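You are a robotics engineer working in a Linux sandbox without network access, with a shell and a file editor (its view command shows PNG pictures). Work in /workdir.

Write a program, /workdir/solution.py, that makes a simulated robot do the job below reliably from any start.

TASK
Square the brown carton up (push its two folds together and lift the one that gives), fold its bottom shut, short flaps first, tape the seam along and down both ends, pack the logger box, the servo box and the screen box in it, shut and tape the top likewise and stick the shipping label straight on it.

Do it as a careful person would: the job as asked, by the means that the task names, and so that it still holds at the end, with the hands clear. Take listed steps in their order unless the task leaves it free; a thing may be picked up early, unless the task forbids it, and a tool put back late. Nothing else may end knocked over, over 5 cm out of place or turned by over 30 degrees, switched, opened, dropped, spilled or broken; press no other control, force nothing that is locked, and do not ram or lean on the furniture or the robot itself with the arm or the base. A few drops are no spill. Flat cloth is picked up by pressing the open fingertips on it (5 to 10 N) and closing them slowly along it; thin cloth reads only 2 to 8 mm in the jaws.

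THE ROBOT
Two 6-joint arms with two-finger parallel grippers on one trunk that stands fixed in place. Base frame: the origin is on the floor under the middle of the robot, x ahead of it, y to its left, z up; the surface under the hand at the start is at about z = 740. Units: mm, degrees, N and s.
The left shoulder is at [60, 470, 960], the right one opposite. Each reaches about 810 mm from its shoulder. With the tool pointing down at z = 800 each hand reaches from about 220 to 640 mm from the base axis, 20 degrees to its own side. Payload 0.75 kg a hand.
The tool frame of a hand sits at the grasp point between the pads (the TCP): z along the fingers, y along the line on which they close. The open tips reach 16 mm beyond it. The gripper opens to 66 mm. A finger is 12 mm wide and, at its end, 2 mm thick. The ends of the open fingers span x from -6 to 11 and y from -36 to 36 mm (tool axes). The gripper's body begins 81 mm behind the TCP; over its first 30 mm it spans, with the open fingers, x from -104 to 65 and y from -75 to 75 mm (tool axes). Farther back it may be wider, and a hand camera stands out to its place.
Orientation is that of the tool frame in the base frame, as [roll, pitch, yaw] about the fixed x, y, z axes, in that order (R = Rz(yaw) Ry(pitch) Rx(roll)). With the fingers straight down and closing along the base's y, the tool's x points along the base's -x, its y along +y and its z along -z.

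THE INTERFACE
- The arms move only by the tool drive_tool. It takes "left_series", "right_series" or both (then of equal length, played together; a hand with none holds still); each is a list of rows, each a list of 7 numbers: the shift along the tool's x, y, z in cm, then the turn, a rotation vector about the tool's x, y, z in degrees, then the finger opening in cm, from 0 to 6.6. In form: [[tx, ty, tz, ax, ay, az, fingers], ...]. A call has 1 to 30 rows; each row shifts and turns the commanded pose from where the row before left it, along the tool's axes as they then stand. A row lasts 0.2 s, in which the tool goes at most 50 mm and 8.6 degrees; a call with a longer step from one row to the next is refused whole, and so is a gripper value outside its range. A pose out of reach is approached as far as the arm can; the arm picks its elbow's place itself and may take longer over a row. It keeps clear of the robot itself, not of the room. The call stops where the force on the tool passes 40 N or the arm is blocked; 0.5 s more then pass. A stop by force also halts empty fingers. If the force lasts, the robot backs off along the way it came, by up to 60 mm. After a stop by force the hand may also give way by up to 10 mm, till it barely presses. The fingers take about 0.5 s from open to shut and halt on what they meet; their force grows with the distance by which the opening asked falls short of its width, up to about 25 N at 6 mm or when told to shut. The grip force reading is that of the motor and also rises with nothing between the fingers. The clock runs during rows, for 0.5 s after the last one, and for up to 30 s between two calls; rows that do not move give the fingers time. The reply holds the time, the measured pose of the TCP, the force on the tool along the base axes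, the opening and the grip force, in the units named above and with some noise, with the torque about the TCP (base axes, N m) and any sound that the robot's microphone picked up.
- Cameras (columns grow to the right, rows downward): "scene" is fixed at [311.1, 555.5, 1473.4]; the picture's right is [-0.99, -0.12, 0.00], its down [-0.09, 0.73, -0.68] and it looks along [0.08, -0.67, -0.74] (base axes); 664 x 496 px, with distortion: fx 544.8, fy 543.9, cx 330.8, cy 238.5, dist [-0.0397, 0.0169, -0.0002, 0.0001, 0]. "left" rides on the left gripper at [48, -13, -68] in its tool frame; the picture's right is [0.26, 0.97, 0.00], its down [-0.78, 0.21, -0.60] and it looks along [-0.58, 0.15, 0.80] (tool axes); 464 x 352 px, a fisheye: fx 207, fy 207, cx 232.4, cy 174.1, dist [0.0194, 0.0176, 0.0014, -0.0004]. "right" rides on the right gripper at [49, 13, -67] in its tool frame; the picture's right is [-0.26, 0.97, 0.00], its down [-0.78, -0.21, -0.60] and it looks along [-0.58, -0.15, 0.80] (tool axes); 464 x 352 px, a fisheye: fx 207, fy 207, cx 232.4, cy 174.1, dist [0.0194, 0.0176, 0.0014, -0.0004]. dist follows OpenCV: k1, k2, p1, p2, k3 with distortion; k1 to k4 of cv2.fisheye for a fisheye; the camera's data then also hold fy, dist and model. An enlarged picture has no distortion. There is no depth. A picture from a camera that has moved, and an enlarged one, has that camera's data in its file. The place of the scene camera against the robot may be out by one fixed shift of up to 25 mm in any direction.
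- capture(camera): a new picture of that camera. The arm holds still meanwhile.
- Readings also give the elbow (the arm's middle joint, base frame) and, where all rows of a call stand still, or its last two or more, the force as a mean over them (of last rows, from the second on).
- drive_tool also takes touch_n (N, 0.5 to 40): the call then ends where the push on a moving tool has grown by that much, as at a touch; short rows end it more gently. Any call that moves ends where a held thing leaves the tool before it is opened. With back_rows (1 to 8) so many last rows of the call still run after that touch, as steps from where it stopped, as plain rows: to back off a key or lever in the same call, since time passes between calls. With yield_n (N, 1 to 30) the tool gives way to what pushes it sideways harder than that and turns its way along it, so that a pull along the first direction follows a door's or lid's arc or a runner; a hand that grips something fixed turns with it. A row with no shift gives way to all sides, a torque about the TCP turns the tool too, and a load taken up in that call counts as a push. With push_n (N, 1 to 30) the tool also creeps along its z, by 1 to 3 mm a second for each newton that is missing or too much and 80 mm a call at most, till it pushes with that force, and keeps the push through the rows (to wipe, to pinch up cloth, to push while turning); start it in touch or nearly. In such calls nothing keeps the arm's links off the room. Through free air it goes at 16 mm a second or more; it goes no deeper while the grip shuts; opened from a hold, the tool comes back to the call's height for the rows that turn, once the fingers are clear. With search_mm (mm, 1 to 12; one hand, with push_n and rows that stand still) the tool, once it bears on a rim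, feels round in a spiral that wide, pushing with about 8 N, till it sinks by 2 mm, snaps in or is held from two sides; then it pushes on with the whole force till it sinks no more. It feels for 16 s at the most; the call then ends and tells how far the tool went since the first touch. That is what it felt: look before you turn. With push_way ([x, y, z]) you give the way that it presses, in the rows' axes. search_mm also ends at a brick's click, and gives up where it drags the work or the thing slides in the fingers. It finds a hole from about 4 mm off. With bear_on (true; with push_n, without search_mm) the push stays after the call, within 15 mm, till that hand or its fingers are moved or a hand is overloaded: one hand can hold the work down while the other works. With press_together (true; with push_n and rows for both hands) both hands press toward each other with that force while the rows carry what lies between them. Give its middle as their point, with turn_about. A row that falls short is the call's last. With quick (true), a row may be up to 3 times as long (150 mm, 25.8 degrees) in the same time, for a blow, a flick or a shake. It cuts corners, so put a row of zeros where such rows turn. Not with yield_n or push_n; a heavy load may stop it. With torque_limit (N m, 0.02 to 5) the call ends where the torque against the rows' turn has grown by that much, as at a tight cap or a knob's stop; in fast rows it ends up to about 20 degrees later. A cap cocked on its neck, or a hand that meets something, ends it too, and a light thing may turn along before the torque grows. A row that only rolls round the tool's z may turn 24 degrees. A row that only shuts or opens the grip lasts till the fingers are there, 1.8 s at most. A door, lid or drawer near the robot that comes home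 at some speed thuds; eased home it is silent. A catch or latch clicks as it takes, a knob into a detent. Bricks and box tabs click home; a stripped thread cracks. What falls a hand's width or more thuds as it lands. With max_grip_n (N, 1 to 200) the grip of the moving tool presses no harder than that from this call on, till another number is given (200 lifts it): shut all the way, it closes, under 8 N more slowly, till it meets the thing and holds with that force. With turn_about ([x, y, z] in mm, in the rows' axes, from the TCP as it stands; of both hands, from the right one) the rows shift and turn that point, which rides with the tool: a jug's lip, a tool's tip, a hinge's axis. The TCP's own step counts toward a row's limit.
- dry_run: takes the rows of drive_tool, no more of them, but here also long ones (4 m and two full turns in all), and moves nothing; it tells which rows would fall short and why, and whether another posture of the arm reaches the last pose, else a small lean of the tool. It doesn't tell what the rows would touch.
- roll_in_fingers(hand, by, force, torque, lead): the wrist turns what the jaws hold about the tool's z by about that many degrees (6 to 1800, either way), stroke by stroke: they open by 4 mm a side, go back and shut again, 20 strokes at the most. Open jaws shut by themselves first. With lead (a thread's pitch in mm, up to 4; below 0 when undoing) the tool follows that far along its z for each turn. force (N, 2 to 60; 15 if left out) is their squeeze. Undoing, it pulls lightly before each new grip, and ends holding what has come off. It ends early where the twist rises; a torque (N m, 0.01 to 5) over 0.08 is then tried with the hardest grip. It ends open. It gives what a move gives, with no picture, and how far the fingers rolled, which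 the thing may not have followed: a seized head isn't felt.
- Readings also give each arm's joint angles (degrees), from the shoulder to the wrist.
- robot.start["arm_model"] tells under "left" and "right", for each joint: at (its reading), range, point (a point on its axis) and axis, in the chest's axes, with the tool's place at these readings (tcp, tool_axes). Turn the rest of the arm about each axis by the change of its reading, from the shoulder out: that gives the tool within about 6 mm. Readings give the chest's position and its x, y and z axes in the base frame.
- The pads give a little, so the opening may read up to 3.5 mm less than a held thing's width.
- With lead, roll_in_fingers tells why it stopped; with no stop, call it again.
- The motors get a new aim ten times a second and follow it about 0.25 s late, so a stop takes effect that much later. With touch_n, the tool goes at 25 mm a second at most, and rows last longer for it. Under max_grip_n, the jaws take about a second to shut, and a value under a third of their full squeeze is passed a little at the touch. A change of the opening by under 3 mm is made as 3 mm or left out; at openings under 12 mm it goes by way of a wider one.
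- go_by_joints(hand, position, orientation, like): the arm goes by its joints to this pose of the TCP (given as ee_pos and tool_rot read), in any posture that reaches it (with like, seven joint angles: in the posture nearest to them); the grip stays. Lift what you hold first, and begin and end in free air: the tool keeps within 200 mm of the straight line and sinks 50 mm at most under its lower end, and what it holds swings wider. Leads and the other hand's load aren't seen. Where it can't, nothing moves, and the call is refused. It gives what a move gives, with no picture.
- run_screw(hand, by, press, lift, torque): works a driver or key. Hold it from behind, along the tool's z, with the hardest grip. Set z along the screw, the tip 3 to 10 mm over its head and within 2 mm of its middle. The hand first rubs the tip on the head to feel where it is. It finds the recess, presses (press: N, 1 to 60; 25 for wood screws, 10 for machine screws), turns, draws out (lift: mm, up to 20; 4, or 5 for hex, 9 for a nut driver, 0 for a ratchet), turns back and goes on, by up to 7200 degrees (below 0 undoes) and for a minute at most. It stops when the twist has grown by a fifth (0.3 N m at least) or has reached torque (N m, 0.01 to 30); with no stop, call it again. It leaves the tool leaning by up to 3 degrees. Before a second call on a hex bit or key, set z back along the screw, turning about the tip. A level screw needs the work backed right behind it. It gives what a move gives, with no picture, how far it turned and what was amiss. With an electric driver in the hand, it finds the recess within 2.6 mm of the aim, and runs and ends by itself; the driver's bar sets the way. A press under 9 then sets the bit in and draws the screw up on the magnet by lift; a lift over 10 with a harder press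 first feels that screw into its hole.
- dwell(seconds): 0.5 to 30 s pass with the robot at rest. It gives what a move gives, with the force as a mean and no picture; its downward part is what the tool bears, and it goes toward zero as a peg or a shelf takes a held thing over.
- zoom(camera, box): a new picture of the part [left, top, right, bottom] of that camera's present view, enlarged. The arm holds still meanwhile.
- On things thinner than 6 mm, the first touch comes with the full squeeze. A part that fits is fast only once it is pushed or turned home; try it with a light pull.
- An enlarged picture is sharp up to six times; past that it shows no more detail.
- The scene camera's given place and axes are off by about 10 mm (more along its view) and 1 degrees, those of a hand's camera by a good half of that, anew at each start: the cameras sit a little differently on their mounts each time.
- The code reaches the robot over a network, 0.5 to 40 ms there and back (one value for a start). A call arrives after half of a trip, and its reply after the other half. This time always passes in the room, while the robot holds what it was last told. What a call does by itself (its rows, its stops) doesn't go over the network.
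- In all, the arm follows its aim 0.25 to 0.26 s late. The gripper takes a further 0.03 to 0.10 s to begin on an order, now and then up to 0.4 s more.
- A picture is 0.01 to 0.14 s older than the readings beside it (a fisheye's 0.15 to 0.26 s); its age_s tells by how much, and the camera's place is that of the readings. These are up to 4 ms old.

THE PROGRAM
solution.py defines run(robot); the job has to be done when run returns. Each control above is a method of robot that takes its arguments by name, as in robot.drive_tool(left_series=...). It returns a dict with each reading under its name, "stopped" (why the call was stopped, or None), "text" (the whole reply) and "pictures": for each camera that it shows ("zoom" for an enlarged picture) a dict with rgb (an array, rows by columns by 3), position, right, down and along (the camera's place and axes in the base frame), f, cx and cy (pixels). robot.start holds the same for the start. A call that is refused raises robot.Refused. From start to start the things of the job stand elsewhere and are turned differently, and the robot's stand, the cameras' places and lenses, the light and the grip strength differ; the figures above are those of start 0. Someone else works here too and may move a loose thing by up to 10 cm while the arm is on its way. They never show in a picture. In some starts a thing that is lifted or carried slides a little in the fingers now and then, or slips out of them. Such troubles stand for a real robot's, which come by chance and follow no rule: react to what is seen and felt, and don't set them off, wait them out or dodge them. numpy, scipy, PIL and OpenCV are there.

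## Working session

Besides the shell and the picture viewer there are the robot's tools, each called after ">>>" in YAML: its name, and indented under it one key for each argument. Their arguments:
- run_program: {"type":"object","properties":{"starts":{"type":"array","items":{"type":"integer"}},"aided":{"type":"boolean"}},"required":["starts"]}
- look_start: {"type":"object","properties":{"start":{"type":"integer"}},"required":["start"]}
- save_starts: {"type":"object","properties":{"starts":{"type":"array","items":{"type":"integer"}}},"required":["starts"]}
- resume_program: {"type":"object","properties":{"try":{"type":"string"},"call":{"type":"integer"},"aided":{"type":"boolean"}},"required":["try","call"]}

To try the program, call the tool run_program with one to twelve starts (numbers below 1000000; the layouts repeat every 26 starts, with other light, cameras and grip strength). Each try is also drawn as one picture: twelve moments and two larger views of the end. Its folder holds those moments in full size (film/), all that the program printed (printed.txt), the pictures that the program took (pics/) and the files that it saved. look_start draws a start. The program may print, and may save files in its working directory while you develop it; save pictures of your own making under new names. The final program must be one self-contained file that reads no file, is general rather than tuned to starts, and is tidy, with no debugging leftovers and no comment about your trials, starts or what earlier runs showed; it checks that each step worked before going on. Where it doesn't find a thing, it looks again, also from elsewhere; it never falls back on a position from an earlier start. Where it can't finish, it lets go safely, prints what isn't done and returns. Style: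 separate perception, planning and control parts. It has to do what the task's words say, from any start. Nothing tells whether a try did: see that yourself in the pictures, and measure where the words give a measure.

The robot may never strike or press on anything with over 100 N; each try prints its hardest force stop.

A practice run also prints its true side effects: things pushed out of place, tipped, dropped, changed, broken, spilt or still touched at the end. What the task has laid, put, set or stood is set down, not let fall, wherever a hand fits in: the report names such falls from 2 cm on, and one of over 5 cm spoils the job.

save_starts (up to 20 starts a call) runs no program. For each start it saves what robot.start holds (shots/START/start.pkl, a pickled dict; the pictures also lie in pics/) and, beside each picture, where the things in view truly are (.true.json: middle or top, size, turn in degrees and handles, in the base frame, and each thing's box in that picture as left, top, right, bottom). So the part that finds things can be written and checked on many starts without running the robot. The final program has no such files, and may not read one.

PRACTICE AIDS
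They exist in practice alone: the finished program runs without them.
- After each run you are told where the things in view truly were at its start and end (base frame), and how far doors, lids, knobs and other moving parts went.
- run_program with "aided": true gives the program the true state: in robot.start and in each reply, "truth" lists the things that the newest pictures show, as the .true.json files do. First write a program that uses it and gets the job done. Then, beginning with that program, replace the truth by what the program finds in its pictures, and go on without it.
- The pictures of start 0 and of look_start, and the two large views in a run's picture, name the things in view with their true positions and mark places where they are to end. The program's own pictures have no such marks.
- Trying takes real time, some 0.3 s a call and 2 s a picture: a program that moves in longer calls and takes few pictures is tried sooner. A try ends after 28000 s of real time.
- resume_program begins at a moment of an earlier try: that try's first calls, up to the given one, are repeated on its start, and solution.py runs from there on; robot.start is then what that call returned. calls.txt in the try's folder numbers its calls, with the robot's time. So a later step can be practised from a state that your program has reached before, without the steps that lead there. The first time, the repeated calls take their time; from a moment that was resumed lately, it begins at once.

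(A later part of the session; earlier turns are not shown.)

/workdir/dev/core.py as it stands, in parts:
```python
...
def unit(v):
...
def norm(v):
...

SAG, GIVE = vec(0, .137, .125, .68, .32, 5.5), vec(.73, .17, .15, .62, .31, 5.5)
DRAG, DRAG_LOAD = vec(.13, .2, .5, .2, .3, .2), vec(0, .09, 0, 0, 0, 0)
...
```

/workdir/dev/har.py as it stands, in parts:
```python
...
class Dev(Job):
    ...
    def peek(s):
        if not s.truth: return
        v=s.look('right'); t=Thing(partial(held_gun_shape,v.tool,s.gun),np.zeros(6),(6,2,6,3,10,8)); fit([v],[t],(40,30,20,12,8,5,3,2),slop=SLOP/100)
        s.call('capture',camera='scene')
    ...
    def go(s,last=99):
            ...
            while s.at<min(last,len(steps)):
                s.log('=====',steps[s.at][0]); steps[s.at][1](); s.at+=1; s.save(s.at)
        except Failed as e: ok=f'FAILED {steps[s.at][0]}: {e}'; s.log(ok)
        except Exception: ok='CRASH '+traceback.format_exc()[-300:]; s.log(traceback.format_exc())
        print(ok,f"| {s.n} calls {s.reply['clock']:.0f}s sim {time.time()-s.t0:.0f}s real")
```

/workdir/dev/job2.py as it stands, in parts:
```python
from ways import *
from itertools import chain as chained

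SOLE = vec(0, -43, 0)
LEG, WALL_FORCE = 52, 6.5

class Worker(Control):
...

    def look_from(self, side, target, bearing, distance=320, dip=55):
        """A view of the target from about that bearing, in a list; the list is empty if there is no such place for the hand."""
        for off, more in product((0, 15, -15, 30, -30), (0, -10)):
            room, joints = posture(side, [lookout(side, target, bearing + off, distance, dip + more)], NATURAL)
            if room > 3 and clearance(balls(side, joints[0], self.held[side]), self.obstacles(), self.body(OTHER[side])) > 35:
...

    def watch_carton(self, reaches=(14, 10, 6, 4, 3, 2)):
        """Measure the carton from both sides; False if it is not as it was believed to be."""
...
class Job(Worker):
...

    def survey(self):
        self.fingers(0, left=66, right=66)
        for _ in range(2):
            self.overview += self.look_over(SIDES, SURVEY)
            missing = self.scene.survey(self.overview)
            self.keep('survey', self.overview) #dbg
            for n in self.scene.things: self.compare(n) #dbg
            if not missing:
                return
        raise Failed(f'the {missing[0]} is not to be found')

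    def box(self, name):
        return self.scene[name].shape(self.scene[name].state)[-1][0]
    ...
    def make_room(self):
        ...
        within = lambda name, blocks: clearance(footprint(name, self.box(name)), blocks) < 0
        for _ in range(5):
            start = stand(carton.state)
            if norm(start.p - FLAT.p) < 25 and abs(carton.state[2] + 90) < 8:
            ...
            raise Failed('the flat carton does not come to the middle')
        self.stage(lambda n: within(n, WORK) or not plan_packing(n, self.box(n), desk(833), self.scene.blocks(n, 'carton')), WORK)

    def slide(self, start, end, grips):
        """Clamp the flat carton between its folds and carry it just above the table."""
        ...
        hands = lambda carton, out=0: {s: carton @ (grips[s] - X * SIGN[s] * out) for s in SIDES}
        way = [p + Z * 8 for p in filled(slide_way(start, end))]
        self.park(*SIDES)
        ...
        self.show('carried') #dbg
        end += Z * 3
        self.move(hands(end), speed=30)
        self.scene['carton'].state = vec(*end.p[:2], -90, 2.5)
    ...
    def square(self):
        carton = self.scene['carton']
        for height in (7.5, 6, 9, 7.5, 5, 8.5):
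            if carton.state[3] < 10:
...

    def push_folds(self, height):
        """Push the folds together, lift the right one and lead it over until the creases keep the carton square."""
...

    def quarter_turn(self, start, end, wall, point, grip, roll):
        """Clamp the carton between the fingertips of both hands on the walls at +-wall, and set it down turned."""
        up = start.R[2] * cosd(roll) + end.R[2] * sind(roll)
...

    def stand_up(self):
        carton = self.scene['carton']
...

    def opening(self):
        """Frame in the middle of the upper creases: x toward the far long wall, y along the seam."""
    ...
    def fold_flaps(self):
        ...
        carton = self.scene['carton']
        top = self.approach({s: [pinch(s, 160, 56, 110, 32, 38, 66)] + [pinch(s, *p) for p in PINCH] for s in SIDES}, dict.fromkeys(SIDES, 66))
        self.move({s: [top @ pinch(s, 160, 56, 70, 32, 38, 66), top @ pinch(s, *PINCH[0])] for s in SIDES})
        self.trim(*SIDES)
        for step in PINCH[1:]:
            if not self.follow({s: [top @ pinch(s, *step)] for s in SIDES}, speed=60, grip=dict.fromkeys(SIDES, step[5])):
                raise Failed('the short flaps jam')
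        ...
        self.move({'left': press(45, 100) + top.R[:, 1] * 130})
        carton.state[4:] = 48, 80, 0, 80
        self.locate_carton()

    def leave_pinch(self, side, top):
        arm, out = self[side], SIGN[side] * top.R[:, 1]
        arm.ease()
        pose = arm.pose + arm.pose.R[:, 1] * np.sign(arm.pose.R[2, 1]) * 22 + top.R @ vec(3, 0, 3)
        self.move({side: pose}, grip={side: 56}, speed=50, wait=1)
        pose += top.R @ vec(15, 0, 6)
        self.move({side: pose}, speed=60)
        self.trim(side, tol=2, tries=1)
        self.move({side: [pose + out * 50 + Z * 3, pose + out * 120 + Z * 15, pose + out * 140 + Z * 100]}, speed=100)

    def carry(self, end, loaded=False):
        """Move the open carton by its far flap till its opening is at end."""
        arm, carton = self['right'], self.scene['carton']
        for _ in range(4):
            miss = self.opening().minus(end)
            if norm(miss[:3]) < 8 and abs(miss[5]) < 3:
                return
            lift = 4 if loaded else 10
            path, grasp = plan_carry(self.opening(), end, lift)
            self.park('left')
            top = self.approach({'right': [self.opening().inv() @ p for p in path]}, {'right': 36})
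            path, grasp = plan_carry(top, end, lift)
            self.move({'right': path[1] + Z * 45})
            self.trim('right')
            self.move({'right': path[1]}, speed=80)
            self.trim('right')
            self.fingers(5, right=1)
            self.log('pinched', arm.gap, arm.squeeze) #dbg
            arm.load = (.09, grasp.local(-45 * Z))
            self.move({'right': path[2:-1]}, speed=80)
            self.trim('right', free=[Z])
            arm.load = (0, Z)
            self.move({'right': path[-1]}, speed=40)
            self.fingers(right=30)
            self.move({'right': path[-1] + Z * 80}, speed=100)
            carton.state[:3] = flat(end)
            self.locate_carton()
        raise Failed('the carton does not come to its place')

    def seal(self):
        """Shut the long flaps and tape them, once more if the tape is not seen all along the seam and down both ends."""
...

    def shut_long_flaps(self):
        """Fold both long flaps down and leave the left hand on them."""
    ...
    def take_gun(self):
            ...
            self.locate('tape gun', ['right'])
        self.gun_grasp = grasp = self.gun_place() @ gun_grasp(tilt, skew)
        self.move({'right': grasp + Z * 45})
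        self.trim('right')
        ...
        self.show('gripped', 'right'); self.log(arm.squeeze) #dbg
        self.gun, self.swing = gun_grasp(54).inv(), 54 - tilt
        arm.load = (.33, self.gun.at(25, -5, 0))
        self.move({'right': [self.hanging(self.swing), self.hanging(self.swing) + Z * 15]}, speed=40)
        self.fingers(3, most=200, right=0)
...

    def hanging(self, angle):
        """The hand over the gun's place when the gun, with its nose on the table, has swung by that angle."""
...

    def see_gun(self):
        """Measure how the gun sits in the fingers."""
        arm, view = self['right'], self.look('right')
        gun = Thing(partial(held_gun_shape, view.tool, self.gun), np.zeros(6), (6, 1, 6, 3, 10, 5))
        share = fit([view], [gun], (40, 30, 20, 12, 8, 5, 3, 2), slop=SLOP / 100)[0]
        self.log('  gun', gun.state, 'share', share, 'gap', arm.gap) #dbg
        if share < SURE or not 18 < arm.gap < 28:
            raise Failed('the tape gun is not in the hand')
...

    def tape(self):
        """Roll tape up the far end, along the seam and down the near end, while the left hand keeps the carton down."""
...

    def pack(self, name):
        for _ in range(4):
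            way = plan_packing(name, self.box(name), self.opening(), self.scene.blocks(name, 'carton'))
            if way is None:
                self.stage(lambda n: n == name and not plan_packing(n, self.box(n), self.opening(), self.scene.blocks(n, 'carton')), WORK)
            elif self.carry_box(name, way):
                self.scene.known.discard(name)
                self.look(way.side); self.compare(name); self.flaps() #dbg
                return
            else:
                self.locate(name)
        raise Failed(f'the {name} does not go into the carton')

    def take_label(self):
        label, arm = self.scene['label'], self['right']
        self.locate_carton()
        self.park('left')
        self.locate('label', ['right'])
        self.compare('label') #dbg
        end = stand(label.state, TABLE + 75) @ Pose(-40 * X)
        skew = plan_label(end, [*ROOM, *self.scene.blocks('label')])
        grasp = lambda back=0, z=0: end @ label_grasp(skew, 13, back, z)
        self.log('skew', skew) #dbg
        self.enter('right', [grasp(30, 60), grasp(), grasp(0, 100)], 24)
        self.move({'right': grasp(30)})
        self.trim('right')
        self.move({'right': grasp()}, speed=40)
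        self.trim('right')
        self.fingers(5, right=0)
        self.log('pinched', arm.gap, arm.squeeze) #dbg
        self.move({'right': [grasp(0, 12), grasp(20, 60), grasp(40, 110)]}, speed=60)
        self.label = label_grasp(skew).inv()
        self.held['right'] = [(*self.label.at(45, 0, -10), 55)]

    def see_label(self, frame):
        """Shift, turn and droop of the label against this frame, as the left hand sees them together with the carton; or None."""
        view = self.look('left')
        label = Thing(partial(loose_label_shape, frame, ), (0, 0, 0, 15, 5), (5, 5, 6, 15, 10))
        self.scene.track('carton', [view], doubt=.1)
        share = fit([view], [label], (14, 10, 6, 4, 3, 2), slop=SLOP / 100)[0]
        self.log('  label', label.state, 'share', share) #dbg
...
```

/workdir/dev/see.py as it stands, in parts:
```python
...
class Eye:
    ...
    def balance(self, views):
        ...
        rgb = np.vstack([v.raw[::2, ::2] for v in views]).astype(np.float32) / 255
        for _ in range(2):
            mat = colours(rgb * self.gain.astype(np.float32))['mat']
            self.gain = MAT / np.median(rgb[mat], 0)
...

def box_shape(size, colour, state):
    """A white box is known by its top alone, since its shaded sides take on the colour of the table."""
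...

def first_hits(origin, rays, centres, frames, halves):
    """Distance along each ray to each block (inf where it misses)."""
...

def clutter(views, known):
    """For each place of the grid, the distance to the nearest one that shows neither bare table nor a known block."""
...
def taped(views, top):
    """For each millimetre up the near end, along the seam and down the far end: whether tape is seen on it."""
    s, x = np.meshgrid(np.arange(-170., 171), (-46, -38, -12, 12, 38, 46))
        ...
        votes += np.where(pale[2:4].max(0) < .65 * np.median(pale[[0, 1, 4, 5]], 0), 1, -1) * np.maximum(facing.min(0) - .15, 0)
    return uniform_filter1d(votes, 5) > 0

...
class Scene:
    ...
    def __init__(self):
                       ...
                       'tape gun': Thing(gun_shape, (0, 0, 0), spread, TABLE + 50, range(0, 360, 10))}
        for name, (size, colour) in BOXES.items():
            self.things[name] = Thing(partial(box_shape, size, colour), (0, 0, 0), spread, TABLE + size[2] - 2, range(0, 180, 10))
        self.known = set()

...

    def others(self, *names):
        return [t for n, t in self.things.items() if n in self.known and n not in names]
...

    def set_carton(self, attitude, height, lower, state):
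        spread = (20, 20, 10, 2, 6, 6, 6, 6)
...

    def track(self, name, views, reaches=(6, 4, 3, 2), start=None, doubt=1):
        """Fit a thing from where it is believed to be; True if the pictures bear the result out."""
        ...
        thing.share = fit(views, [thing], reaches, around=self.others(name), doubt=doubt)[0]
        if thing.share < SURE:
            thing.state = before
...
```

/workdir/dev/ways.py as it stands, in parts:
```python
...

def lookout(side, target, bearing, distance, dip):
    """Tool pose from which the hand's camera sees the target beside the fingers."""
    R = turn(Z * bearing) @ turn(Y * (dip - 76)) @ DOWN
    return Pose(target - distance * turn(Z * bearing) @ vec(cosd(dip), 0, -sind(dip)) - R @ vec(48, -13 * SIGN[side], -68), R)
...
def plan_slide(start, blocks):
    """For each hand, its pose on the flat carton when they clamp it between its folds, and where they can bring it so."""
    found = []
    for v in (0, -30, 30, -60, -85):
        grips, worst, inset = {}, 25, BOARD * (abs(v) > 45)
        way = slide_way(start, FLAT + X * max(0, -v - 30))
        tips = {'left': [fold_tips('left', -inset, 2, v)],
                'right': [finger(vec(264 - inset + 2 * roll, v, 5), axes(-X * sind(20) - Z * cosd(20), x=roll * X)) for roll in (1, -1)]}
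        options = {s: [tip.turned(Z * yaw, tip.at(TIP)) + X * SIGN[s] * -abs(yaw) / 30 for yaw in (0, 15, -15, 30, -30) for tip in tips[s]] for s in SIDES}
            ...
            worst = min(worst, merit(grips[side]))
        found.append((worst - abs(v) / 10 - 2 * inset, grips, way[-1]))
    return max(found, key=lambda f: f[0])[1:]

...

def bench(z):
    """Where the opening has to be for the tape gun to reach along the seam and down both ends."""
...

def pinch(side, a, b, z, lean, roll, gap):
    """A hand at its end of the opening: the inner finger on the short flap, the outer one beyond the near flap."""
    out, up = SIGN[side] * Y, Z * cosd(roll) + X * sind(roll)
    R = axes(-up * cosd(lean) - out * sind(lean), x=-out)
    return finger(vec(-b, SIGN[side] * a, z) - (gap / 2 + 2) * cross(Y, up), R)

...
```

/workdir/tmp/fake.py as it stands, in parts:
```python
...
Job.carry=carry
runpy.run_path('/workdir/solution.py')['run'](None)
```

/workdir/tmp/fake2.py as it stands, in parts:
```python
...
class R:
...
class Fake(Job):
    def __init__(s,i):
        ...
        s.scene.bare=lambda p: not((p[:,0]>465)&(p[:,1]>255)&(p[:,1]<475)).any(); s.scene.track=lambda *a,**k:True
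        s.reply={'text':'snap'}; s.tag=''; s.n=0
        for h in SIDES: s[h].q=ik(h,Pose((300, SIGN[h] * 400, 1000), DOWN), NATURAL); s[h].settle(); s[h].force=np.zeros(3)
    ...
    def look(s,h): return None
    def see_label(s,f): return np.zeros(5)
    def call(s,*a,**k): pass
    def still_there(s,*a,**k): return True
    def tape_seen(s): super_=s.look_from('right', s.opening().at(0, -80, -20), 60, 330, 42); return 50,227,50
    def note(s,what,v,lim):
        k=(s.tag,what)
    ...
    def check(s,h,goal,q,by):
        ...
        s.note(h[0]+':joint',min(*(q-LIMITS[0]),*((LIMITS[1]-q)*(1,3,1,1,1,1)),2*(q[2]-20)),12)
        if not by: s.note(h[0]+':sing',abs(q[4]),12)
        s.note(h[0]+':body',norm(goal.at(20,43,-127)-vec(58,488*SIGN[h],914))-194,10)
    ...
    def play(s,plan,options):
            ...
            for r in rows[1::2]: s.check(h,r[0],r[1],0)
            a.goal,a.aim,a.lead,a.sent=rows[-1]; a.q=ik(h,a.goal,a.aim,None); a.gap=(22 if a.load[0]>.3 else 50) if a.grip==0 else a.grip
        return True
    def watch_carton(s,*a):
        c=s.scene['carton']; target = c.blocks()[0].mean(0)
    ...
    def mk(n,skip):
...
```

```bash
cd /workdir && cp -r dev dev_113 && python - <<'E'
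def edit(p,*pairs):
    s=open(p).read()
    for a,b in pairs:
        if isinstance(a,tuple):
            i=s.index(a[0]); j=s.index(a[1],i) if a[1] else len(s); s=s[:i]+b+s[j:]
        else:
            assert s.count(a)==1,(s.count(a),a); s=s.replace(a,b)
    open(p,'w').write(s)
open('tmp/ed.py','w').write('''def edit(p,*pairs):
    s=open(p).read()
    for a,b in pairs:
        if isinstance(a,tuple):
            i=s.index(a[0]); j=s.index(a[1],i) if a[1] else len(s); s=s[:i]+b+s[j:]
        else:
            assert s.count(a)==1,(s.count(a),a); s=s.replace(a,b)
    open(p,'w').write(s)
''')
edit('dev/see.py',
(('def box_shape(','def first_hits'),'''def box_shape(size, colour, foot, state):
    """A white box is known by its top alone, since its shaded sides take on the colour of what is around."""
    body = (stand(state, foot + size[2] / 2), vec(*size) / 2)
    return [(*body, colour)] if colour != 'lit' else [(stand(state, foot + size[2]), vec(*size[:2], .2) / 2, colour), (*body, 'dark')]


def standing_carton(attitude, height, lower, state):
    return Thing(partial(placed_carton, attitude, height, lower), state, (20, 20, 10, 2, 6, 6, 6, 6), height)


def lying_box(name, state=(0, 0, 0), foot=TABLE):
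    size, colour = BOXES[name]
    return Thing(partial(box_shape, size, colour, foot), state, (20, 20, 10), foot + size[2] - 2, range(0, 180, 10))


'''),
("def clutter(views, known):",'''def overlay(views, carton):
    """Move the carton and its flaps till its silhouette covers the card that the views show; gives the misfit that is left."""
    spots = [np.argwhere(v.free[::7, ::7])[:, ::-1] * 7. for v in views]
    sights = [(v.pose.p, v.eye.rays(uv) @ v.pose.R.T, v.read(v.masks['card'], uv) > .5) for v, uv in zip(views, spots)]

    def misfit(state):
        blocks = carton.blocks(state - carton.state)[:3]
        return sum(np.sum(np.isfinite(first_hits(origin, rays, *blocks).min(0)) != card) for origin, rays, card in sights)
    steps = np.diag((80, 80, 25, 40) if len(carton.state) == 4 else (80, 80, 25, 0, 40, 40, 40, 40))
    least = misfit(carton.state)
    for scale, count in ((1, 3), (.5, 3), (1, 8), (.5, 8), (.25, 8), (.12, 8), (.06, 8)):
        before = np.inf
        while least < before:
            before = least
            for step in (sign * scale * s for s in steps[:count] if s.any() for sign in (1, -1)):
                state = carton.state + step
                state[3:] = np.clip(state[3:], 2.5 * (len(state) == 4), 94)
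                if (tried := misfit(state)) < least - 2:
                    least, carton.state = tried, state
    return least


def clutter(views, known):'''),
('''    """For each millimetre up the near end, along the seam and down the far end: whether tape is seen on it."""''',
 '''    """For each millimetre up the near end, along the seam and down the far end: 1 for tape, -1 for bare card, 0 if unseen."""'''),
("    return uniform_filter1d(votes, 5) > 0","    return np.sign(uniform_filter1d(votes, 5).round(2))"),
('''        for name, (size, colour) in BOXES.items():
            self.things[name] = Thing(partial(box_shape, size, colour), (0, 0, 0), spread, TABLE + size[2] - 2, range(0, 180, 10))
''','''        self.things.update({name: lying_box(name) for name in BOXES})
'''),
(("    def set_carton(","    def track("),''),
("start=None, doubt=1):","start=None, doubt=1, sure=SURE):"),
("        if thing.share < SURE:","        if thing.share < sure:"),
("    def others(self, *names):",'''    def __setitem__(self, name, thing):
        self.things[name] = thing

    def others(self, *names):'''),
)
edit('dev/ways.py',
("def lookout(side, target, bearing, distance, dip):","def lookout(side, target, bearing, distance, dip, slew):"),
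("    R = turn(Z * bearing) @ turn(Y * (dip - 76)) @ DOWN","    R = turn(Z * (bearing + slew)) @ turn(Y * (dip - 76)) @ DOWN"),
('''"""For each hand, its pose on the flat carton when they clamp it between its folds, and where they can bring it so."""''',
 '''"""How roomy it is to clamp the flat carton between its folds, each hand's pose on it, and where they can bring it so."""'''),
("        found.append((worst - abs(v) / 10 - 2 * inset, grips, way[-1]))\n    return max(found, key=lambda f: f[0])[1:]",
 "        found.append((worst - abs(v) / 10, grips, way[-1]))\n    return max(found, key=lambda f: f[0])"),
('''    for v in (0, -30, 30, -60, -85):
        grips, worst, inset = {}, 25, BOARD * (abs(v) > 45)
        way = slide_way(start, FLAT + X * max(0, -v - 30))
        tips = {'left': [fold_tips('left', -inset, 2, v)],
                'right': [finger(vec(264 - inset + 2 * roll, v, 5),''','''    for v in (0, -30, 30):
        grips, worst, way = {}, 25, slide_way(start, FLAT)
        tips = {'left': [fold_tips('left', 0, 2, v)],
                'right': [finger(vec(264 + 2 * roll, v, 5),'''),
("found.append((worst - abs(v) / 10, grips, way[-1]))","found.append((worst - abs(v) / 10, grips))"),
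("each hand's pose on it, and where they can bring it so.","and each hand's pose on it."),
("def pinch(side, a, b, z, lean, roll, gap):","def pinch(side, near, a, b, z, lean, roll, gap):"),
("and the outer one beyond the near flap.","and the outer one beyond the near flap.") if 0 else ("the outer one beyond the near flap.\"\"\"","the outer one beyond the near flap, whose angle is near.\"\"\""),
("    return finger(vec(-b, SIGN[side] * a, z) -","    return finger(vec(np.clip(z, 0, 60) * sind(near) - b, SIGN[side] * a, z) -"),
)
edit('dev/job2.py',
("LEG, WALL_FORCE = 52, 6.5","WALL_FORCE = 6.5\nWIDE = (14, 10, 6, 4, 3, 2)"),
("def look_from(self, side, target, bearing, distance=320, dip=55):","def look_from(self, side, target, bearing, distance=320, dip=55, slew=0):"),
("distance, dip + more)], NATURAL)","distance, dip + more, slew)], NATURAL)"),
(("    def watch_carton(","    def survey(self):"),'''    def carton_views(self, way):
        target = self.scene['carton'].blocks()[0].mean(0)
        return [view for s in SIDES for view in self.look_from(s, target, -SIGN[s] * way, 380, 45)]

    def locate_carton(self, *instead, afresh=False):
        """Measure the carton from both sides. Where it is not as believed, seek it farther off, and in the other attitudes given."""
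        for attempt in range(4):
            views = []
            for way in (65, 20):
                views += self.carton_views(way)
                if views and not afresh and self.scene.track('carton', views, WIDE, sure=.6):
                    self.compare('carton') #dbg
                    return
            self.compare('carton') #dbg
            views += self.look_over() if attempt > 1 else []
            instead = list(dict.fromkeys((self.scene['carton'], *instead)))
            self.scene['carton'], afresh = min(instead, key=partial(overlay, views)), False
            self.log('overlaid', self.scene['carton'].level, self.scene['carton'].state) #dbg
        raise Failed('the carton is not to be found')

    def back_off(self, side, *ways):
        """Move a hand back along its fingers and up, in the first of these ways that is within reach."""
        arm = self[side]
        arm.ease()
        for back, up in ways:
            with suppress(Failed):
                return self.move({side: [pose := arm.pose - arm.pose.R[:, 2] * back, pose + Z * up]}, speed=60)


class Job(Worker):
    def __init__(self, robot):
        super().__init__(robot)
        self.gun = self.gun_home = self.label = None

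    def steps(self):
        return [('finding the things', self.survey), ('making room', self.make_room), ('squaring the carton', self.square),
                ('standing the carton up', self.stand_up), *self.closing('bottom'),
                ('turning the carton on its end', self.upend), ('turning the carton on its bottom', self.turn_over),
                ('bringing the carton before the robot', lambda: self.carry(desk(self.opening().p[2]))),
                *((f'packing the {name}', partial(self.pack, name)) for name in BOXES), *self.closing('top'),
                ('laying the label on', self.lay_label), ('pressing the label down', self.press_label)]

    def closing(self, end):
        return [(f'folding the short {end} flaps', self.fold_flaps), (f'shutting and taping the {end}', self.seal)]

    def attempt(self, step):
        """Do a step; after a failure get clear, see how the carton stands and try again. Gives the last failure, or None."""
        failure = None
        for _ in range(4):
            try:
                if failure and 'carton' in self.scene.known:
                    self.locate_carton(afresh=True)
                return step()
            except Failed as error:
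                failure = error
                self.log('RETRY', error) #dbg
                with suppress(Failed):
                    self.get_clear()
        return failure

    def get_clear(self):
        """Take the hands off the work, and put the tape gun back."""
        if self.gun and 15 < self['right'].gap < 40:
            self.back_off('right', (0, 90), (0, 50))
            self.back_off('left', (0, 70))
            self.park('left')
            self.return_gun()
        self.gun = None
        for side in SIDES:
            arm = self[side]
            if not (side == 'right' and self.label):
                if arm.grip == 0 and arm.gap > 25:
                    self.set_down(side)
                arm.load, self.held[side] = (0, Z), ()
                self.fingers(**{side: min(66, arm.gap + 10)})
            if arm.pose.p[2] < 1020:
                self.back_off(side, (40, 70), (0, 70), (40, 0))
        self.park(*SIDES)

    def set_down(self, side):
        """Lower a hand till what it holds bears on something."""
        with suppress(Failed):
            self.move({side: self[side].goal + Z * (TABLE + 20 - self[side].goal.p[2])}, speed=25, touch_n=10)

    def work(self):
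        """Do the steps in their order; gives the names of those that are not done."""
        steps = self.steps()
        for done, (name, step) in enumerate(steps):
            if failure := self.attempt(step):
                if self.label:
                    self.set_down('right')
                    self.label = None
                    self.get_clear()
                return [f'{name} ({failure})'] + [name for name, _ in steps[done + 1:]]
        return []

'''),
("from itertools import chain as chained","from itertools import chain as chained\nfrom contextlib import suppress"),
(("        for _ in range(2):\n            self.overview","    def box(self"),'''        self.overview += self.look_over(SIDES, SURVEY)
        missing = self.scene.survey(self.overview)
        self.keep('survey', self.overview) #dbg
        for n in self.scene.things: self.compare(n) #dbg
        if missing:
            self.scene.known.clear()
            raise Failed(f'the {missing[0]} is not to be found')

'''),
(("        for _ in range(5):\n            start = stand(carton.state)","        self.stage(lambda n: within(n, WORK) or"),'''        slid = False
        for _ in range(7):
            start = stand(carton.state)
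            if norm(start.p - FLAT.p) < 25 and abs(carton.state[2] + 90) < 8:
                break
            room, grips = plan_slide(start, ROOM[1:] + self.scene.blocks('carton', *BOXES))
            reserved = WORK + [(p @ Pose((35, 0, 0)), vec(270, 125, 100)) for p in slide_way(start, FLAT)]
            self.stage(lambda n: within(n, reserved), reserved)
            slid = norm(start.p - FLAT.p) < 60 or (room > 21 and not slid)
            self.log('slide', slid, room) #dbg
            self.slide(start, grips) if slid else self.drag(start)
            self.locate_carton()
        else:
            raise Failed('the flat carton does not come to the middle')
'''),
("    def slide(self, start, end, grips):",'''    def drag(self, start):
        """Press the open fingertips on the flat carton and draw it a little toward the middle."""
        middle, way = start.at(75, 0, 2 * BOARD), unit(FLAT.p - start.p)
        side = min(SIDES, key=lambda s: norm(middle - shoulder(s)))
        press = finger(middle, turn(Z * bearing(side, middle)) @ DOWN)
        self.park(OTHER[side])
        self.enter(side, [press + Z * 90, press, press + way * 70], 50)
        if self.still_there('carton', side):
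            self.move({side: press + Z * 15}, speed=80)
            self.trim(side)
            self.move({side: press}, push={side: (-6 * Z, TIP)}, speed=30, wait=1, relax=False)
            self.move({side: press + way * 70}, push={side: (way * 7 - 6 * Z, TIP)}, speed=40, relax=False)
            self.show('dragged', side) #dbg
            self.scene['carton'].state[:2] += (self[side].pose.p - press.p)[:2]
            self.back_off(side, (0, 70))

    def slide(self, start, grips):'''),
("        way = [p + Z * 8 for p in filled(slide_way(start, end))]","        way, end = [p + Z * 8 for p in filled(slide_way(start, FLAT))], FLAT + Z * 3"),
("        end += Z * 3\n",""),
(("        for height in (7.5, 6, 9","    def push_folds"),'''        for height in (7.5, 6, 9, 5):
            if carton.state[3] > 80:
                return
            carton.state[3], carton.spread[3] = 2.5, .1
            self.make_room()
            self.push_folds(height)
            carton.spread[3] = 10
            self.locate_carton()
        if carton.state[3] < 80:
            raise Failed('the folds do not give')

'''),
("    def quarter_turn(self, start, end, wall, point, grip, roll):","    def clamp_carry(self, start, end, wall, point, grip, roll):"),
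("and set it down turned.","and set it down as end says."),
(("    def stand_up(self):","    def opening(self):"),'''    def quarter_turn(self, after, *clamping):
        """Turn the carton so that it stands as the model after does, unless it already stands so."""
        before = self.scene['carton']
        if before.level != after.level:
            self.clamp_carry(*clamping)
            self.scene['carton'] = after
            self.locate_carton(before)
        if self.scene['carton'].level != after.level:
            raise Failed('the carton slips back')

    def stand_up(self):
        state, end = self.scene['carton'].state, Pose(desk(TABLE + 120.5).p, UPRIGHT)
        start = stand(state, TABLE + BOARD) @ Pose(vec(cosd(state[3]), 0, sind(state[3])) * 75)
        self.quarter_turn(standing_carton(UPRIGHT, end.p[2], 0, (*end.p[:2], 0, 90, 0, 0, 0, 0)), start, end, 113.5 * X, vec(0, 0, 25), 66, 45)

    def upend(self):
        self.locate_carton()
        end = stand(TURNING, TABLE + 113.5) @ Pose(R=turn(-90 * X))
        after = standing_carton(turn(-90 * X) @ UPRIGHT, end.p[2], 0, (*TURNING, 90, 90, 90, 90, 90))
        self.quarter_turn(after, self.opening() - Z * 45.5, end, 78.5 * X, vec(0, -20, 22), 46, 15)

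    def turn_over(self):
        start = stand(self.scene['carton'].state, TABLE + 113.5) @ Pose(R=turn(-90 * X))
        end = stand(TURNING, TABLE + 47.3) @ Pose(R=turn(180 * X))
        self.quarter_turn(standing_carton(UPRIGHT, end.p[2], 90, (*TURNING, 90, 0, 0, 0, 0)), start, end, 78.5 * X, vec(0, 0, -25), 40, 45)

'''),
('''        top = self.approach({s: [pinch(s, 160, 56, 110, 32, 38, 66)] + [pinch(s, *p) for p in PINCH] for s in SIDES}, dict.fromkeys(SIDES, 66))
        self.move({s: [top @ pinch(s, 160, 56, 70, 32, 38, 66), top @ pinch(s, *PINCH[0])] for s in SIDES})
''','''        if carton.state[4] > 33:
            return
        self.carry(desk(self.opening().p[2]), 2.5)
        hand = lambda s, *step: pinch(s, max(0, carton.state[4] - 3), *step)
        top = self.approach({s: [hand(s, 160, 56, 110, 32, 38, 66)] + [hand(s, *p) for p in PINCH] for s in SIDES}, dict.fromkeys(SIDES, 66))
        self.move({s: [top @ hand(s, 160, 56, 70, 32, 38, 66), top @ hand(s, *PINCH[0])] for s in SIDES})
'''),
("[top @ pinch(s, *step)] for s in SIDES}, speed=60","[top @ hand(s, *step)] for s in SIDES}, speed=60"),
('''        carton.state[4:] = 48, 80, 0, 80
        self.locate_carton()
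''','''        carton.state[4:] = 48, 80, 0, 80
        self.locate_carton()
        if carton.state[4] < 33:
            raise Failed('the flaps do not stay down')
'''),
(("    def leave_pinch(","    def shut_long_flaps"),'''    def leave_pinch(self, side, top):
        """Open round the inner finger, lift that clear of both flaps and draw it out along the seam."""
        arm, out = self[side], SIGN[side] * top.R[:, 1]
        arm.ease()
        opening = np.sign(arm.pose.R[2, 1])
        pose = arm.pose + arm.pose.R[:, 1] * opening * 22 + top.R @ vec(3, 0, 3)
        self.move({side: pose}, grip={side: 56}, speed=50, wait=1)
        pose = pose.turned(-3 * top.R[:, 1], pose.at(0, -28 * opening, 16)) + top.R @ vec(16, 0, 13)
        self.move({side: pose}, speed=60)
        self.trim(side, tol=2, tries=1)
        self.move({side: [pose + out * 80, pose + out * 120 + Z * 10, pose + out * 140 + Z * 95]}, speed=100)

    def carry(self, end, slack=1):
        """Move the carton till its opening is at end: by its far flap while that stands, else between both hands."""
        carton = self.scene['carton']
        for _ in range(4):
            miss, shut = self.opening().minus(end), carton.state[6] > 15
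            if max(norm(miss[:3]) / 8, abs(miss[5]) / 3) < (2.5 if shut else slack):
                return
            if shut:
                self.clamp_carry(self.opening() - Z * 45.5, end - Z * 45.5, 78.5 * X, vec(0, 0, 25), 40, 0)
            else:
                self.carry_by_flap(end, 10 if self.scene.known & set(BOXES) else 4)
            carton.state[:3] = flat(end)
            self.locate_carton()
        raise Failed('the carton does not come to its place')

    def carry_by_flap(self, end, lift):
        arm = self['right']
        path, grasp = plan_carry(self.opening(), end, lift)
        self.park('left')
        top = self.approach({'right': [self.opening().inv() @ p for p in path]}, {'right': 36})
        path, grasp = plan_carry(top, end, lift)
        self.move({'right': path[1] + Z * 45})
        self.trim('right')
        self.move({'right': path[1]}, speed=80)
        self.trim('right')
        self.fingers(5, right=1)
        self.log('pinched', arm.gap, arm.squeeze) #dbg
        arm.load = (.09, grasp.local(-45 * Z))
        self.move({'right': path[2:-1]}, speed=80)
        self.trim('right', free=[Z])
        arm.load = (0, Z)
        self.move({'right': path[-1]}, speed=40)
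        self.fingers(right=30)
        self.move({'right': path[-1] + Z * 80}, speed=100)

    def seal(self):
        """Shut the long flaps, tape them, and see that the tape runs all along the seam and down both ends."""
        self.carry(bench(self.opening().p[2]))
        self.shut_long_flaps()
        self.take_gun()
        self.save('gun%d' % self.n) #dbg
        self.tape(50 if self.opening().p[2] > 870 else 42)
        self.return_gun()
        self.check_tape()

'''),
("        self.gun_grasp = grasp = self.gun_place() @ gun_grasp(tilt, skew)\n","        self.gun_home = self.gun_home or self.gun_place()\n        self.gun_grasp, grasp = gun_grasp(tilt, skew), self.gun_place() @ gun_grasp(tilt, skew)\n"),
("        self.gun, self.swing = gun_grasp(54).inv(), 54 - tilt","        if not 18 < arm.gap < 28:\n            raise Failed('the fingers miss the tape gun')\n        self.gun, self.swing = gun_grasp(54).inv(), 54 - tilt"),
("[self.hanging(self.swing), self.hanging(self.swing) + Z * 15]}","[self.hanging(self.gun_place(), self.swing) + Z * z for z in (0, 15)]}"),
(("    def hanging(","    def see_gun"),'''    def hanging(self, place, angle):
        """The hand over the gun's place when the gun, with its nose on the table, has swung by that angle."""
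        return place @ (self.gun_grasp + 190 * vec(1 - cosd(angle), 0, sind(angle)))

'''),
("        gun = Thing(partial(held_gun_shape,","        view.free = view.field\n        gun = Thing(partial(held_gun_shape,"),
("        if share < SURE or not 18 < arm.gap < 28:","        if share < .4 or not 18 < arm.gap < 28:"),
(("    def tape(self):","    def pack("),'''    def tape(self, leg):
        """Roll tape up the far end, along the seam and down the near end, while the left hand keeps the carton down."""
        left, right, top = self['left'], self['right'], self.opening()
        roller = lambda: top.local((right.pose @ self.gun).at(ROLLER))
        way = [(162, 20, 78), (140, -leg, 84), (-110, 15, 79), (-130, -leg, 32)]
        self.enter('right', [top @ rolling(*step) @ self.gun.inv() for step in way], bends=[90])
        self.roll(top, way[1], speed=100)
        self.hover(top, 133, -leg, 84)
        force = self.press_wall(top, 125, -leg, 84)
        self.roll(top, (125, -3, 84), force=force)
        self.peek() #dbg
        self.roll(top, (132, -3, 84), (132, -3, 84), (132, 26, 79))
        self.hover(top, 108, 24, 79)
        self.roll(top, (108, 13.3, 79), (108, 13.3, 79), force=-16 * Z, speed=20)
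        if roller()[2] < 5:
            raise Failed('the roller misses the seam')
        self.roll(top, (45, 13.3, 79), force=-16 * Z)
        self.peek() #dbg
        left.ease()
        self.move({'left': top @ weight(-45, -50, 25)}, speed=50)
        self.move({'left': [top @ weight(-165, -50, 30), top @ weight(-165, 40, 30)]}, speed=120)
        self.roll(top, (-100, 13.3, 79), force=-16 * Z)
        self.weigh_down(top, 40)
        self.see_gun()
        self.roll(top, (-112, 13.3, 79), force=-16 * Z, speed=25)
        self.peek() #dbg
        self.roll(top, (-108, 24, 79), (-108, 24, 79), (-134, 20, 55), (-136, 5, 32))
        self.hover(top, -133, -4, 32)
        force = self.press_wall(top, -125, -4, 32)
        self.peek() #dbg
        self.roll(top, (-125, 10 - leg, 32), force=force)
        self.peek() #dbg
        for pitch in (46, 52, 58, 64):
            self.roll(top, (-125, 10 - leg, pitch), force=force * .7)
            if 'snap' in self.reply['text']:
                break
        self.roll(top, (-128, 10 - leg, 50), (-145, 15 - leg, 48), (-150, 70, 55), speed=100)
        left.ease()
        self.move({'left': top @ weight(-45, 40, 70)}, speed=100)
        self.park('left')

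    def check_tape(self):
        top = self.opening()
        way, far = atand(top.R[1, 1], top.R[0, 1]), top.at(0, 113, -20)
        views = self.look_from('right', far, way + 134, 250, 32, -25) or self.look_from('right', far, way + 120, 280, 50, -25)
        views += self.look_from('left', top.at(0, -60, -10), way - 15, 320, 45) + self.look_from('left', top.p, way - 60, 300, 55)
        placed = self.scene.track('carton', views, WIDE, doubt=.3)
        seen = taped(views, self.opening())
        self.log('tape', ''.join('?#.'[int(k)] for k in seen[::5]), len(views), self.scene['carton'].share) #dbg
        near, seam, far = seen[25:55], seen[60:-60], seen[-55:-25]
        if not placed or min(near.mean(), seam.mean()) < .6 or np.mean(far < 0) > .2 or np.sum(seam < 0) > 12:
            raise Failed('the tape does not stick all along')

    def return_gun(self):
        arm, hanging = self['right'], partial(self.hanging, self.gun_home)
        self.enter('right', [hanging(0) + Z * 220, hanging(0)], bends=[90])
        self.move({'right': hanging(self.swing) + Z * 15}, speed=100)
        self.trim('right')
        self.move({'right': [hanging(self.swing * k / 2) for k in (2, 1, 0)]}, speed=40)
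        arm.load, self.held['right'], self.gun = (0, Z), (), None
        self.move({'right': None})
        self.fingers(right=44)
        self.move({'right': hanging(0) + Z * 130}, speed=100)
        self.scene['tape gun'].state = flat(self.gun_home)
        if not self.scene.track('tape gun', [self.look('right')], WIDE):
            self.locate('tape gun')
        self.compare('tape gun') #dbg

'''),
(("    def pack(",None),'''    def pack(self, name):
        plan = lambda: plan_packing(name, self.box(name), self.opening(), self.scene.blocks(name, 'carton'))
        self.carry(desk(self.opening().p[2]), 2.5)
        for _ in range(4):
            if (way := plan()) is None:
                self.stage(lambda n: n == name and not plan(), WORK)
                continue
            placed = self.carry_box(name, way)
            if self.in_carton(name, way) or (placed and not self.scene.find(name, self.look_over())):
                self.scene.known.discard(name)
                return
            self.locate(name)
        raise Failed(f'the {name} does not go into the carton')

    def in_carton(self, name, way):
        """Whether the hand sees the box where it was to be put."""
        box = lying_box(name, flat(way.end), way.end.p[2] - way.size[2] / 2)
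        share = fit([self.look(way.side)], [box], (10, 6, 4, 3, 2), around=[self.scene['carton']], doubt=.5)[0]
        self.log('  in carton', box.state - flat(way.end), share); self.compare(name); self.flaps() #dbg
        return share > .3

    def take_label(self):
        label, arm = self.scene['label'], self['right']
        self.park('left')
        self.locate('label', ['right'])
        self.compare('label') #dbg
        end = stand(label.state, TABLE + 75) @ Pose(-40 * X)
        skew = plan_label(end, [*ROOM, *self.scene.blocks('label')])
        grasp = lambda back=0, z=0: end @ label_grasp(skew, 13, back, z)
        self.log('skew', skew) #dbg
        self.enter('right', [grasp(30, 60), grasp(), grasp(0, 100)], 24)
        self.move({'right': grasp(30)})
        self.trim('right')
        self.move({'right': grasp()}, speed=40)
        self.trim('right')
        self.fingers(5, right=0)
        self.log('pinched', arm.gap, arm.squeeze) #dbg
        self.label = label_grasp(skew).inv()
        self.move({'right': [grasp(0, 12), grasp(20, 60), grasp(40, 110)]}, speed=60)

    def see_label(self, frame):
        """Shift, turn and droop of the label against this frame, as the left hand sees them together with the carton; or None."""
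        for way in (-70, -40):
            views = self.look_from('left', frame.at(40, 0, -10), way, 260, 52)
            label = Thing(partial(loose_label_shape, frame), (0, 0, 0, 10, 5), (5, 5, 6, 15, 10))
            self.scene.track('carton', views, doubt=.1)
            share = fit(views, [label], WIDE, slop=SLOP / 100)[0]
            self.log('  label', label.state, 'share', share) #dbg
            if share > SURE:
                return label.state

    def dab(self, x, a):
        """Press a point of the label with the left fingertips."""
        left, top = self['left'], self.opening()
        left.ease()
        if left.pose.p[2] < top.p[2] + 30:
            self.move({'left': left.goal + Z * 15}, speed=60)
        self.move({'left': top @ dabbing(x, a, 12)}, speed=80)
        self.trim('left', tries=1)
        self.move({'left': top @ dabbing(x, a)}, push={'left': (-9 * Z, TIP)}, speed=30, wait=3, relax=False)

    def lay_label(self):
        """Lay the label's free end on the carton, press it there and let go of the other."""
        self.locate_carton()
        self.carry(bench(self.opening().p[2]))
        if not self.label:
            self.take_label()
        lay = lambda *step: self.opening() @ laying(*step) @ self.label.inv()
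        way = [(-32, 50, 10), (-34, 38, 12), (-38, 22, 20), (-41, 10, 25)]
        self.held['right'] = [(*self.label.at(45, 0, -10), 55)]
        self.enter('right', [lay(-32, 90, 10)] + [lay(*step) for step in way])
        self.held['right'] = ()
        self.move({'right': lay(-32, 60, 10)}, speed=40)
        self.trim('right')
        seen = self.see_label(self['right'].pose @ self.label)
        self.label = None if seen is None else self.label @ stand(seen, 0)
        if not self.label:
            raise Failed('the label is not in the hand')
        for step in way:
            self.move({'right': lay(*step)}, speed=40)
            self.trim('right', tries=1)
        self.enter('left', [self.opening() @ dabbing(0, a, z) for a, z in ((50, 80), (38, 0), (-38, 0))], 0)
        self.dab(0, 38)
        self.dab(0, 8)
        self.move({'right': lay(-41, 12, 25)}, grip={'right': 10}, wait=3)
        self.move({'right': [lay(-64, 12, 25), lay(-70, 30, 25)]}, speed=30)
        self.move({'right': lay(-80, 100, 25)}, speed=80)
        self.label = None

    def press_label(self):
        """Press the label down all over, and see that it lies flat and straight."""
        top = self.opening()
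        self.park('right')
        if self['left'].pose.p[2] > top.p[2] + 30:
            self.enter('left', [top @ dabbing(0, a, z) for a, z in ((0, 80), (38, 0), (-38, 0))], 0)
        for x, a in ((0, -38), (-26, -45), (26, -45), (26, 0), (26, 45), (-26, 45), (-26, 0)):
            self.dab(x, a)
        self.ease('left')
        self.move({'left': [self['left'].goal + Z * 15, top @ dabbing(-60, 0, 110)]})
        seen = self.see_label(top @ laying(-40, 0, 0))
        self.label_truth(top) #dbg
        if seen is None or np.abs(seen[2:]).max() > 8:
            raise Failed('the label does not lie flat and straight')
        self.park('left')


def run(robot):
    undone = Job(robot).work()
    print('Not done: ' + '; '.join(undone) if undone else 'The carton is packed, taped and labelled.')
'''),
)
edit('dev/ways.py',("def bench(z):","TURNING = (345, 30, -92)\n\n\ndef bench(z):"))
edit('dev/har.py',
("s.log('=====',steps[s.at][0]); steps[s.at][1](); s.at+=1; s.save(s.at)","s.log('=====',steps[s.at][0]); e=s.attempt(steps[s.at][1])\n                if e: raise e\n                s.at+=1; s.save(s.at)"),
("v=s.look('right'); t=Thing(partial(held","v=s.look('right'); v.free=v.field; t=Thing(partial(held"),
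("        print(ok,","        print(ok,'retries',open('log.txt').read().count('RETRY'),"))
edit('tmp/plan1.py',("g,end=plan_slide(start,ROOM[1:]+S.blocks('carton',*BOXES));","end=FLAT; g=plan_slide(start,ROOM[1:]+S.blocks('carton',*BOXES))[1];"))
edit('tmp/fake2.py',(("    def tape_seen(s)","    def note("),"""    def in_carton(s,*a): return True
    def check_tape(s):
        top = s.opening(); way, far = atand(top.R[1, 1], top.R[0, 1]), top.at(0, 113, -20)
        views = s.look_from('right', far, way + 134, 250, 32, -25); s.note('farview',len(views),1); views=views or s.look_from('right', far, way + 120, 280, 50, -25)
        views += s.look_from('left', top.at(0, -60, -10), way - 15, 320, 45) + s.look_from('left', top.p, way - 60, 300, 55); s.note('tapeviews',len(views),3)
"""),
("def see_label(s,f): return np.zeros(5)","def see_label(s,f): s.note('labelview',len(s.look_from('left', f.at(40, 0, -10), -70, 260, 52)),1); return np.zeros(5)"),
(("    def watch_carton(s,*a):","for n,skip in"),"""    def locate_carton(s,*a): s.note('views',len(s.carton_views(65)),2)
"""),
("stick_label='label',slide='',push_folds='',quarter_turn='',","lay_label='label',press_label='label',slide='',drag='',push_folds='',clamp_carry='',"),
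("s.tag=''; s.n=0","s.tag=''; s.n=0"))
E
cat > build.py <<'E'
"""joins the dev modules into solution.py (or the file named)"""
import re,sys
head='''"""Squares up a flat carton, shuts and tapes its bottom, packs three boxes, shuts and tapes its top and labels it.

Units are millimetres, degrees and newtons. The parts, in order: geometry, control, perception, planning, the job."""
from contextlib import suppress
from functools import cache, partial
from itertools import chain as chained, islice, product

import cv2
import numpy as np
from scipy.ndimage import map_coordinates, uniform_filter1d
from scipy.spatial.transform import Rotation
'''
def body(n):
    L=[l for l in open(f'/workdir/dev/{n}.py').read().split('\n') if not l.rstrip().endswith('#dbg') and not re.match(r'(from|import) |""".*"""$',l)]
    return '\n'.join(L).strip('\n')
bar=lambda t:'\n\n\n# '+f'{t} '.ljust(110,'-')+'\n\n'
core=body('core'); i=core.index('SAG, GIVE =')
out=head.rstrip('\n')+bar('Geometry and kinematics')+core[:i].rstrip()+'\n\n\n'+body('plan')+bar('Control')+core[i:]+bar('Perception')+body('see')+bar('Planning')+body('ways')+bar('The job')+body('job2')+'\n'
open(sys.argv[1] if sys.argv[1:] else '/workdir/solution.py','w').write(out); print(out.count('\n'),'lines')
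E
cat > stub.py <<'E'
import sys; sys.path.insert(0,'/workdir/dev')
from har import *
def run(robot): Dev(robot).go()
E
python build.py tmp/sol.py && python -c "
import sys; sys.path.insert(0,'tmp'); import sol" && python -m pyflakes tmp/sol.py 2>&1 | head; (python tmp/fake2.py 0 1 2 3 4 5 6 7 8 9 10 11 12 > tmp/f1.txt 2>&1 &  python tmp/fake2.py 13 14 15 16 17 18 19 20 21 22 23 24 25 > tmp/f2.txt 2>&1; wait); cut -c1-230 tmp/f1.txt tmp/f2.txt
```

```text
2071 lines
python3.13: No module named pyflakes
0 FAILED shutting and taping the bottom: the fingers miss the tape gun
1 1carry_box/r:sing=11 FAILED shutting and taping the bottom: the fingers miss the tape gun
2 1carry_box/r:sing=11 FAILED shutting and taping the bottom: the fingers miss the tape gun
3 FAILED shutting and taping the bottom: the fingers miss the tape gun
4 1carry_box/r:lab=1 1carry_box/r:sing=11 FAILED shutting and taping the bottom: the fingers miss the tape gun
5 1carry_box/l:sing=7 5take_gun/r:sing=9 FAILED shutting and taping the bottom: the fingers miss the tape gun
6 FAILED shutting and taping the bottom: the fingers miss the tape gun
7 1carry_box/r:sing=9 1push_box/l:sing=8 1carry_box/l:sing=10 FAILED shutting and taping the bottom: the fingers miss the tape gun
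8 5take_gun/r:sing=11 FAILED shutting and taping the bottom: the fingers miss the tape gun
9 1push_box/r:lab=7 1carry_box/r:sing=10 1carry_box/r:lab=3 FAILED shutting and taping the bottom: the fingers miss the tape gun
10 1carry_box/r:sing=12 FAILED shutting and taping the bottom: the fingers miss the tape gun
11 1carry_box/r:sing=10 FAILED shutting and taping the bottom: the fingers miss the tape gun
12 1carry_box/l:sing=8 FAILED shutting and taping the bottom: the fingers miss the tape gun
13 1carry_box/l:sing=8 1push_box/r:lab=6 FAILED shutting and taping the bottom: the fingers miss the tape gun
14 1carry_box/l:sing=8 FAILED shutting and taping the bottom: the fingers miss the tape gun
15 1carry_box/l:sing=10 FAILED shutting and taping the bottom: the fingers miss the tape gun
16 FAILED shutting and taping the bottom: the fingers miss the tape gun
17 FAILED shutting and taping the bottom: the fingers miss the tape gun
18 1carry_box/r:sing=8 FAILED shutting and taping the bottom: the fingers miss the tape gun
19 FAILED shutting and taping the bottom: the fingers miss the tape gun
20 1carry_box/l:sing=8 FAILED shutting and taping the bottom: the fingers miss the tape gun
21 1slide/r:lab=9 2push_folds/r:lab=8 FAILED shutting and taping the bottom: the fingers miss the tape gun
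22 FAILED shutting and taping the bottom: the fingers miss the tape gun
23 1carry_box/r:sing=10 FAILED shutting and taping the bottom: the fingers miss the tape gun
24 1carry_box/r:sing=8 FAILED shutting and taping the bottom: the fingers miss the tape gun
25 1carry_box/r:sing=8 1carry_box/r:tap=7 FAILED shutting and taping the bottom: the fingers miss the tape gun
```

```bash
cd /workdir && sed -i "s/a.gap=(22 if a.load\[0\]>.3 else 50)/a.gap=(22 if 'gun' in s.tag or s.gun else 50)/; s/'sing',abs(q\[4\]),12/X/; s/':sing',abs(q\[4\]),12)/':sing',abs(q[4]),7)/" tmp/fake2.py && (python tmp/fake2.py 0 1 2 3 4 5 6 7 8 9 10 11 12 > tmp/f1.txt 2>&1 &  python tmp/fake2.py 13 14 15 16 17 18 19 20 21 22 23 24 25 > tmp/f2.txt 2>&1; wait); cut -c1-230 tmp/f1.txt tmp/f2.txt
```

```text
0 10carry_box/r:lab=9 
1 
2 
3 11carry_box/r:lab=8 
4 1carry_box/r:lab=1 
5 
6 
7 11carry_box/r:tap=11 
8 5take_gun/r:base=5 5tape/r:joint=8 5return_gun/r:base=5 13take_gun/r:base=5 13tape/r:joint=8 13return_gun/r:base=5 14lay_label/r:base=10 
9 1push_box/r:lab=7 1carry_box/r:lab=3 
10 
11 
12 
13 1push_box/r:lab=6 
14 11carry_box/r:lab=11 
15 
16 
17 
18 
19 
20 
21 1slide/r:lab=9 2push_folds/r:lab=8 10carry_box/r:lab=7 
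22 
23 
24 
25 1carry_box/r:tap=7 
```

```bash
cd /workdir && cp stub.py solution.py
```

```text
(no output)
```

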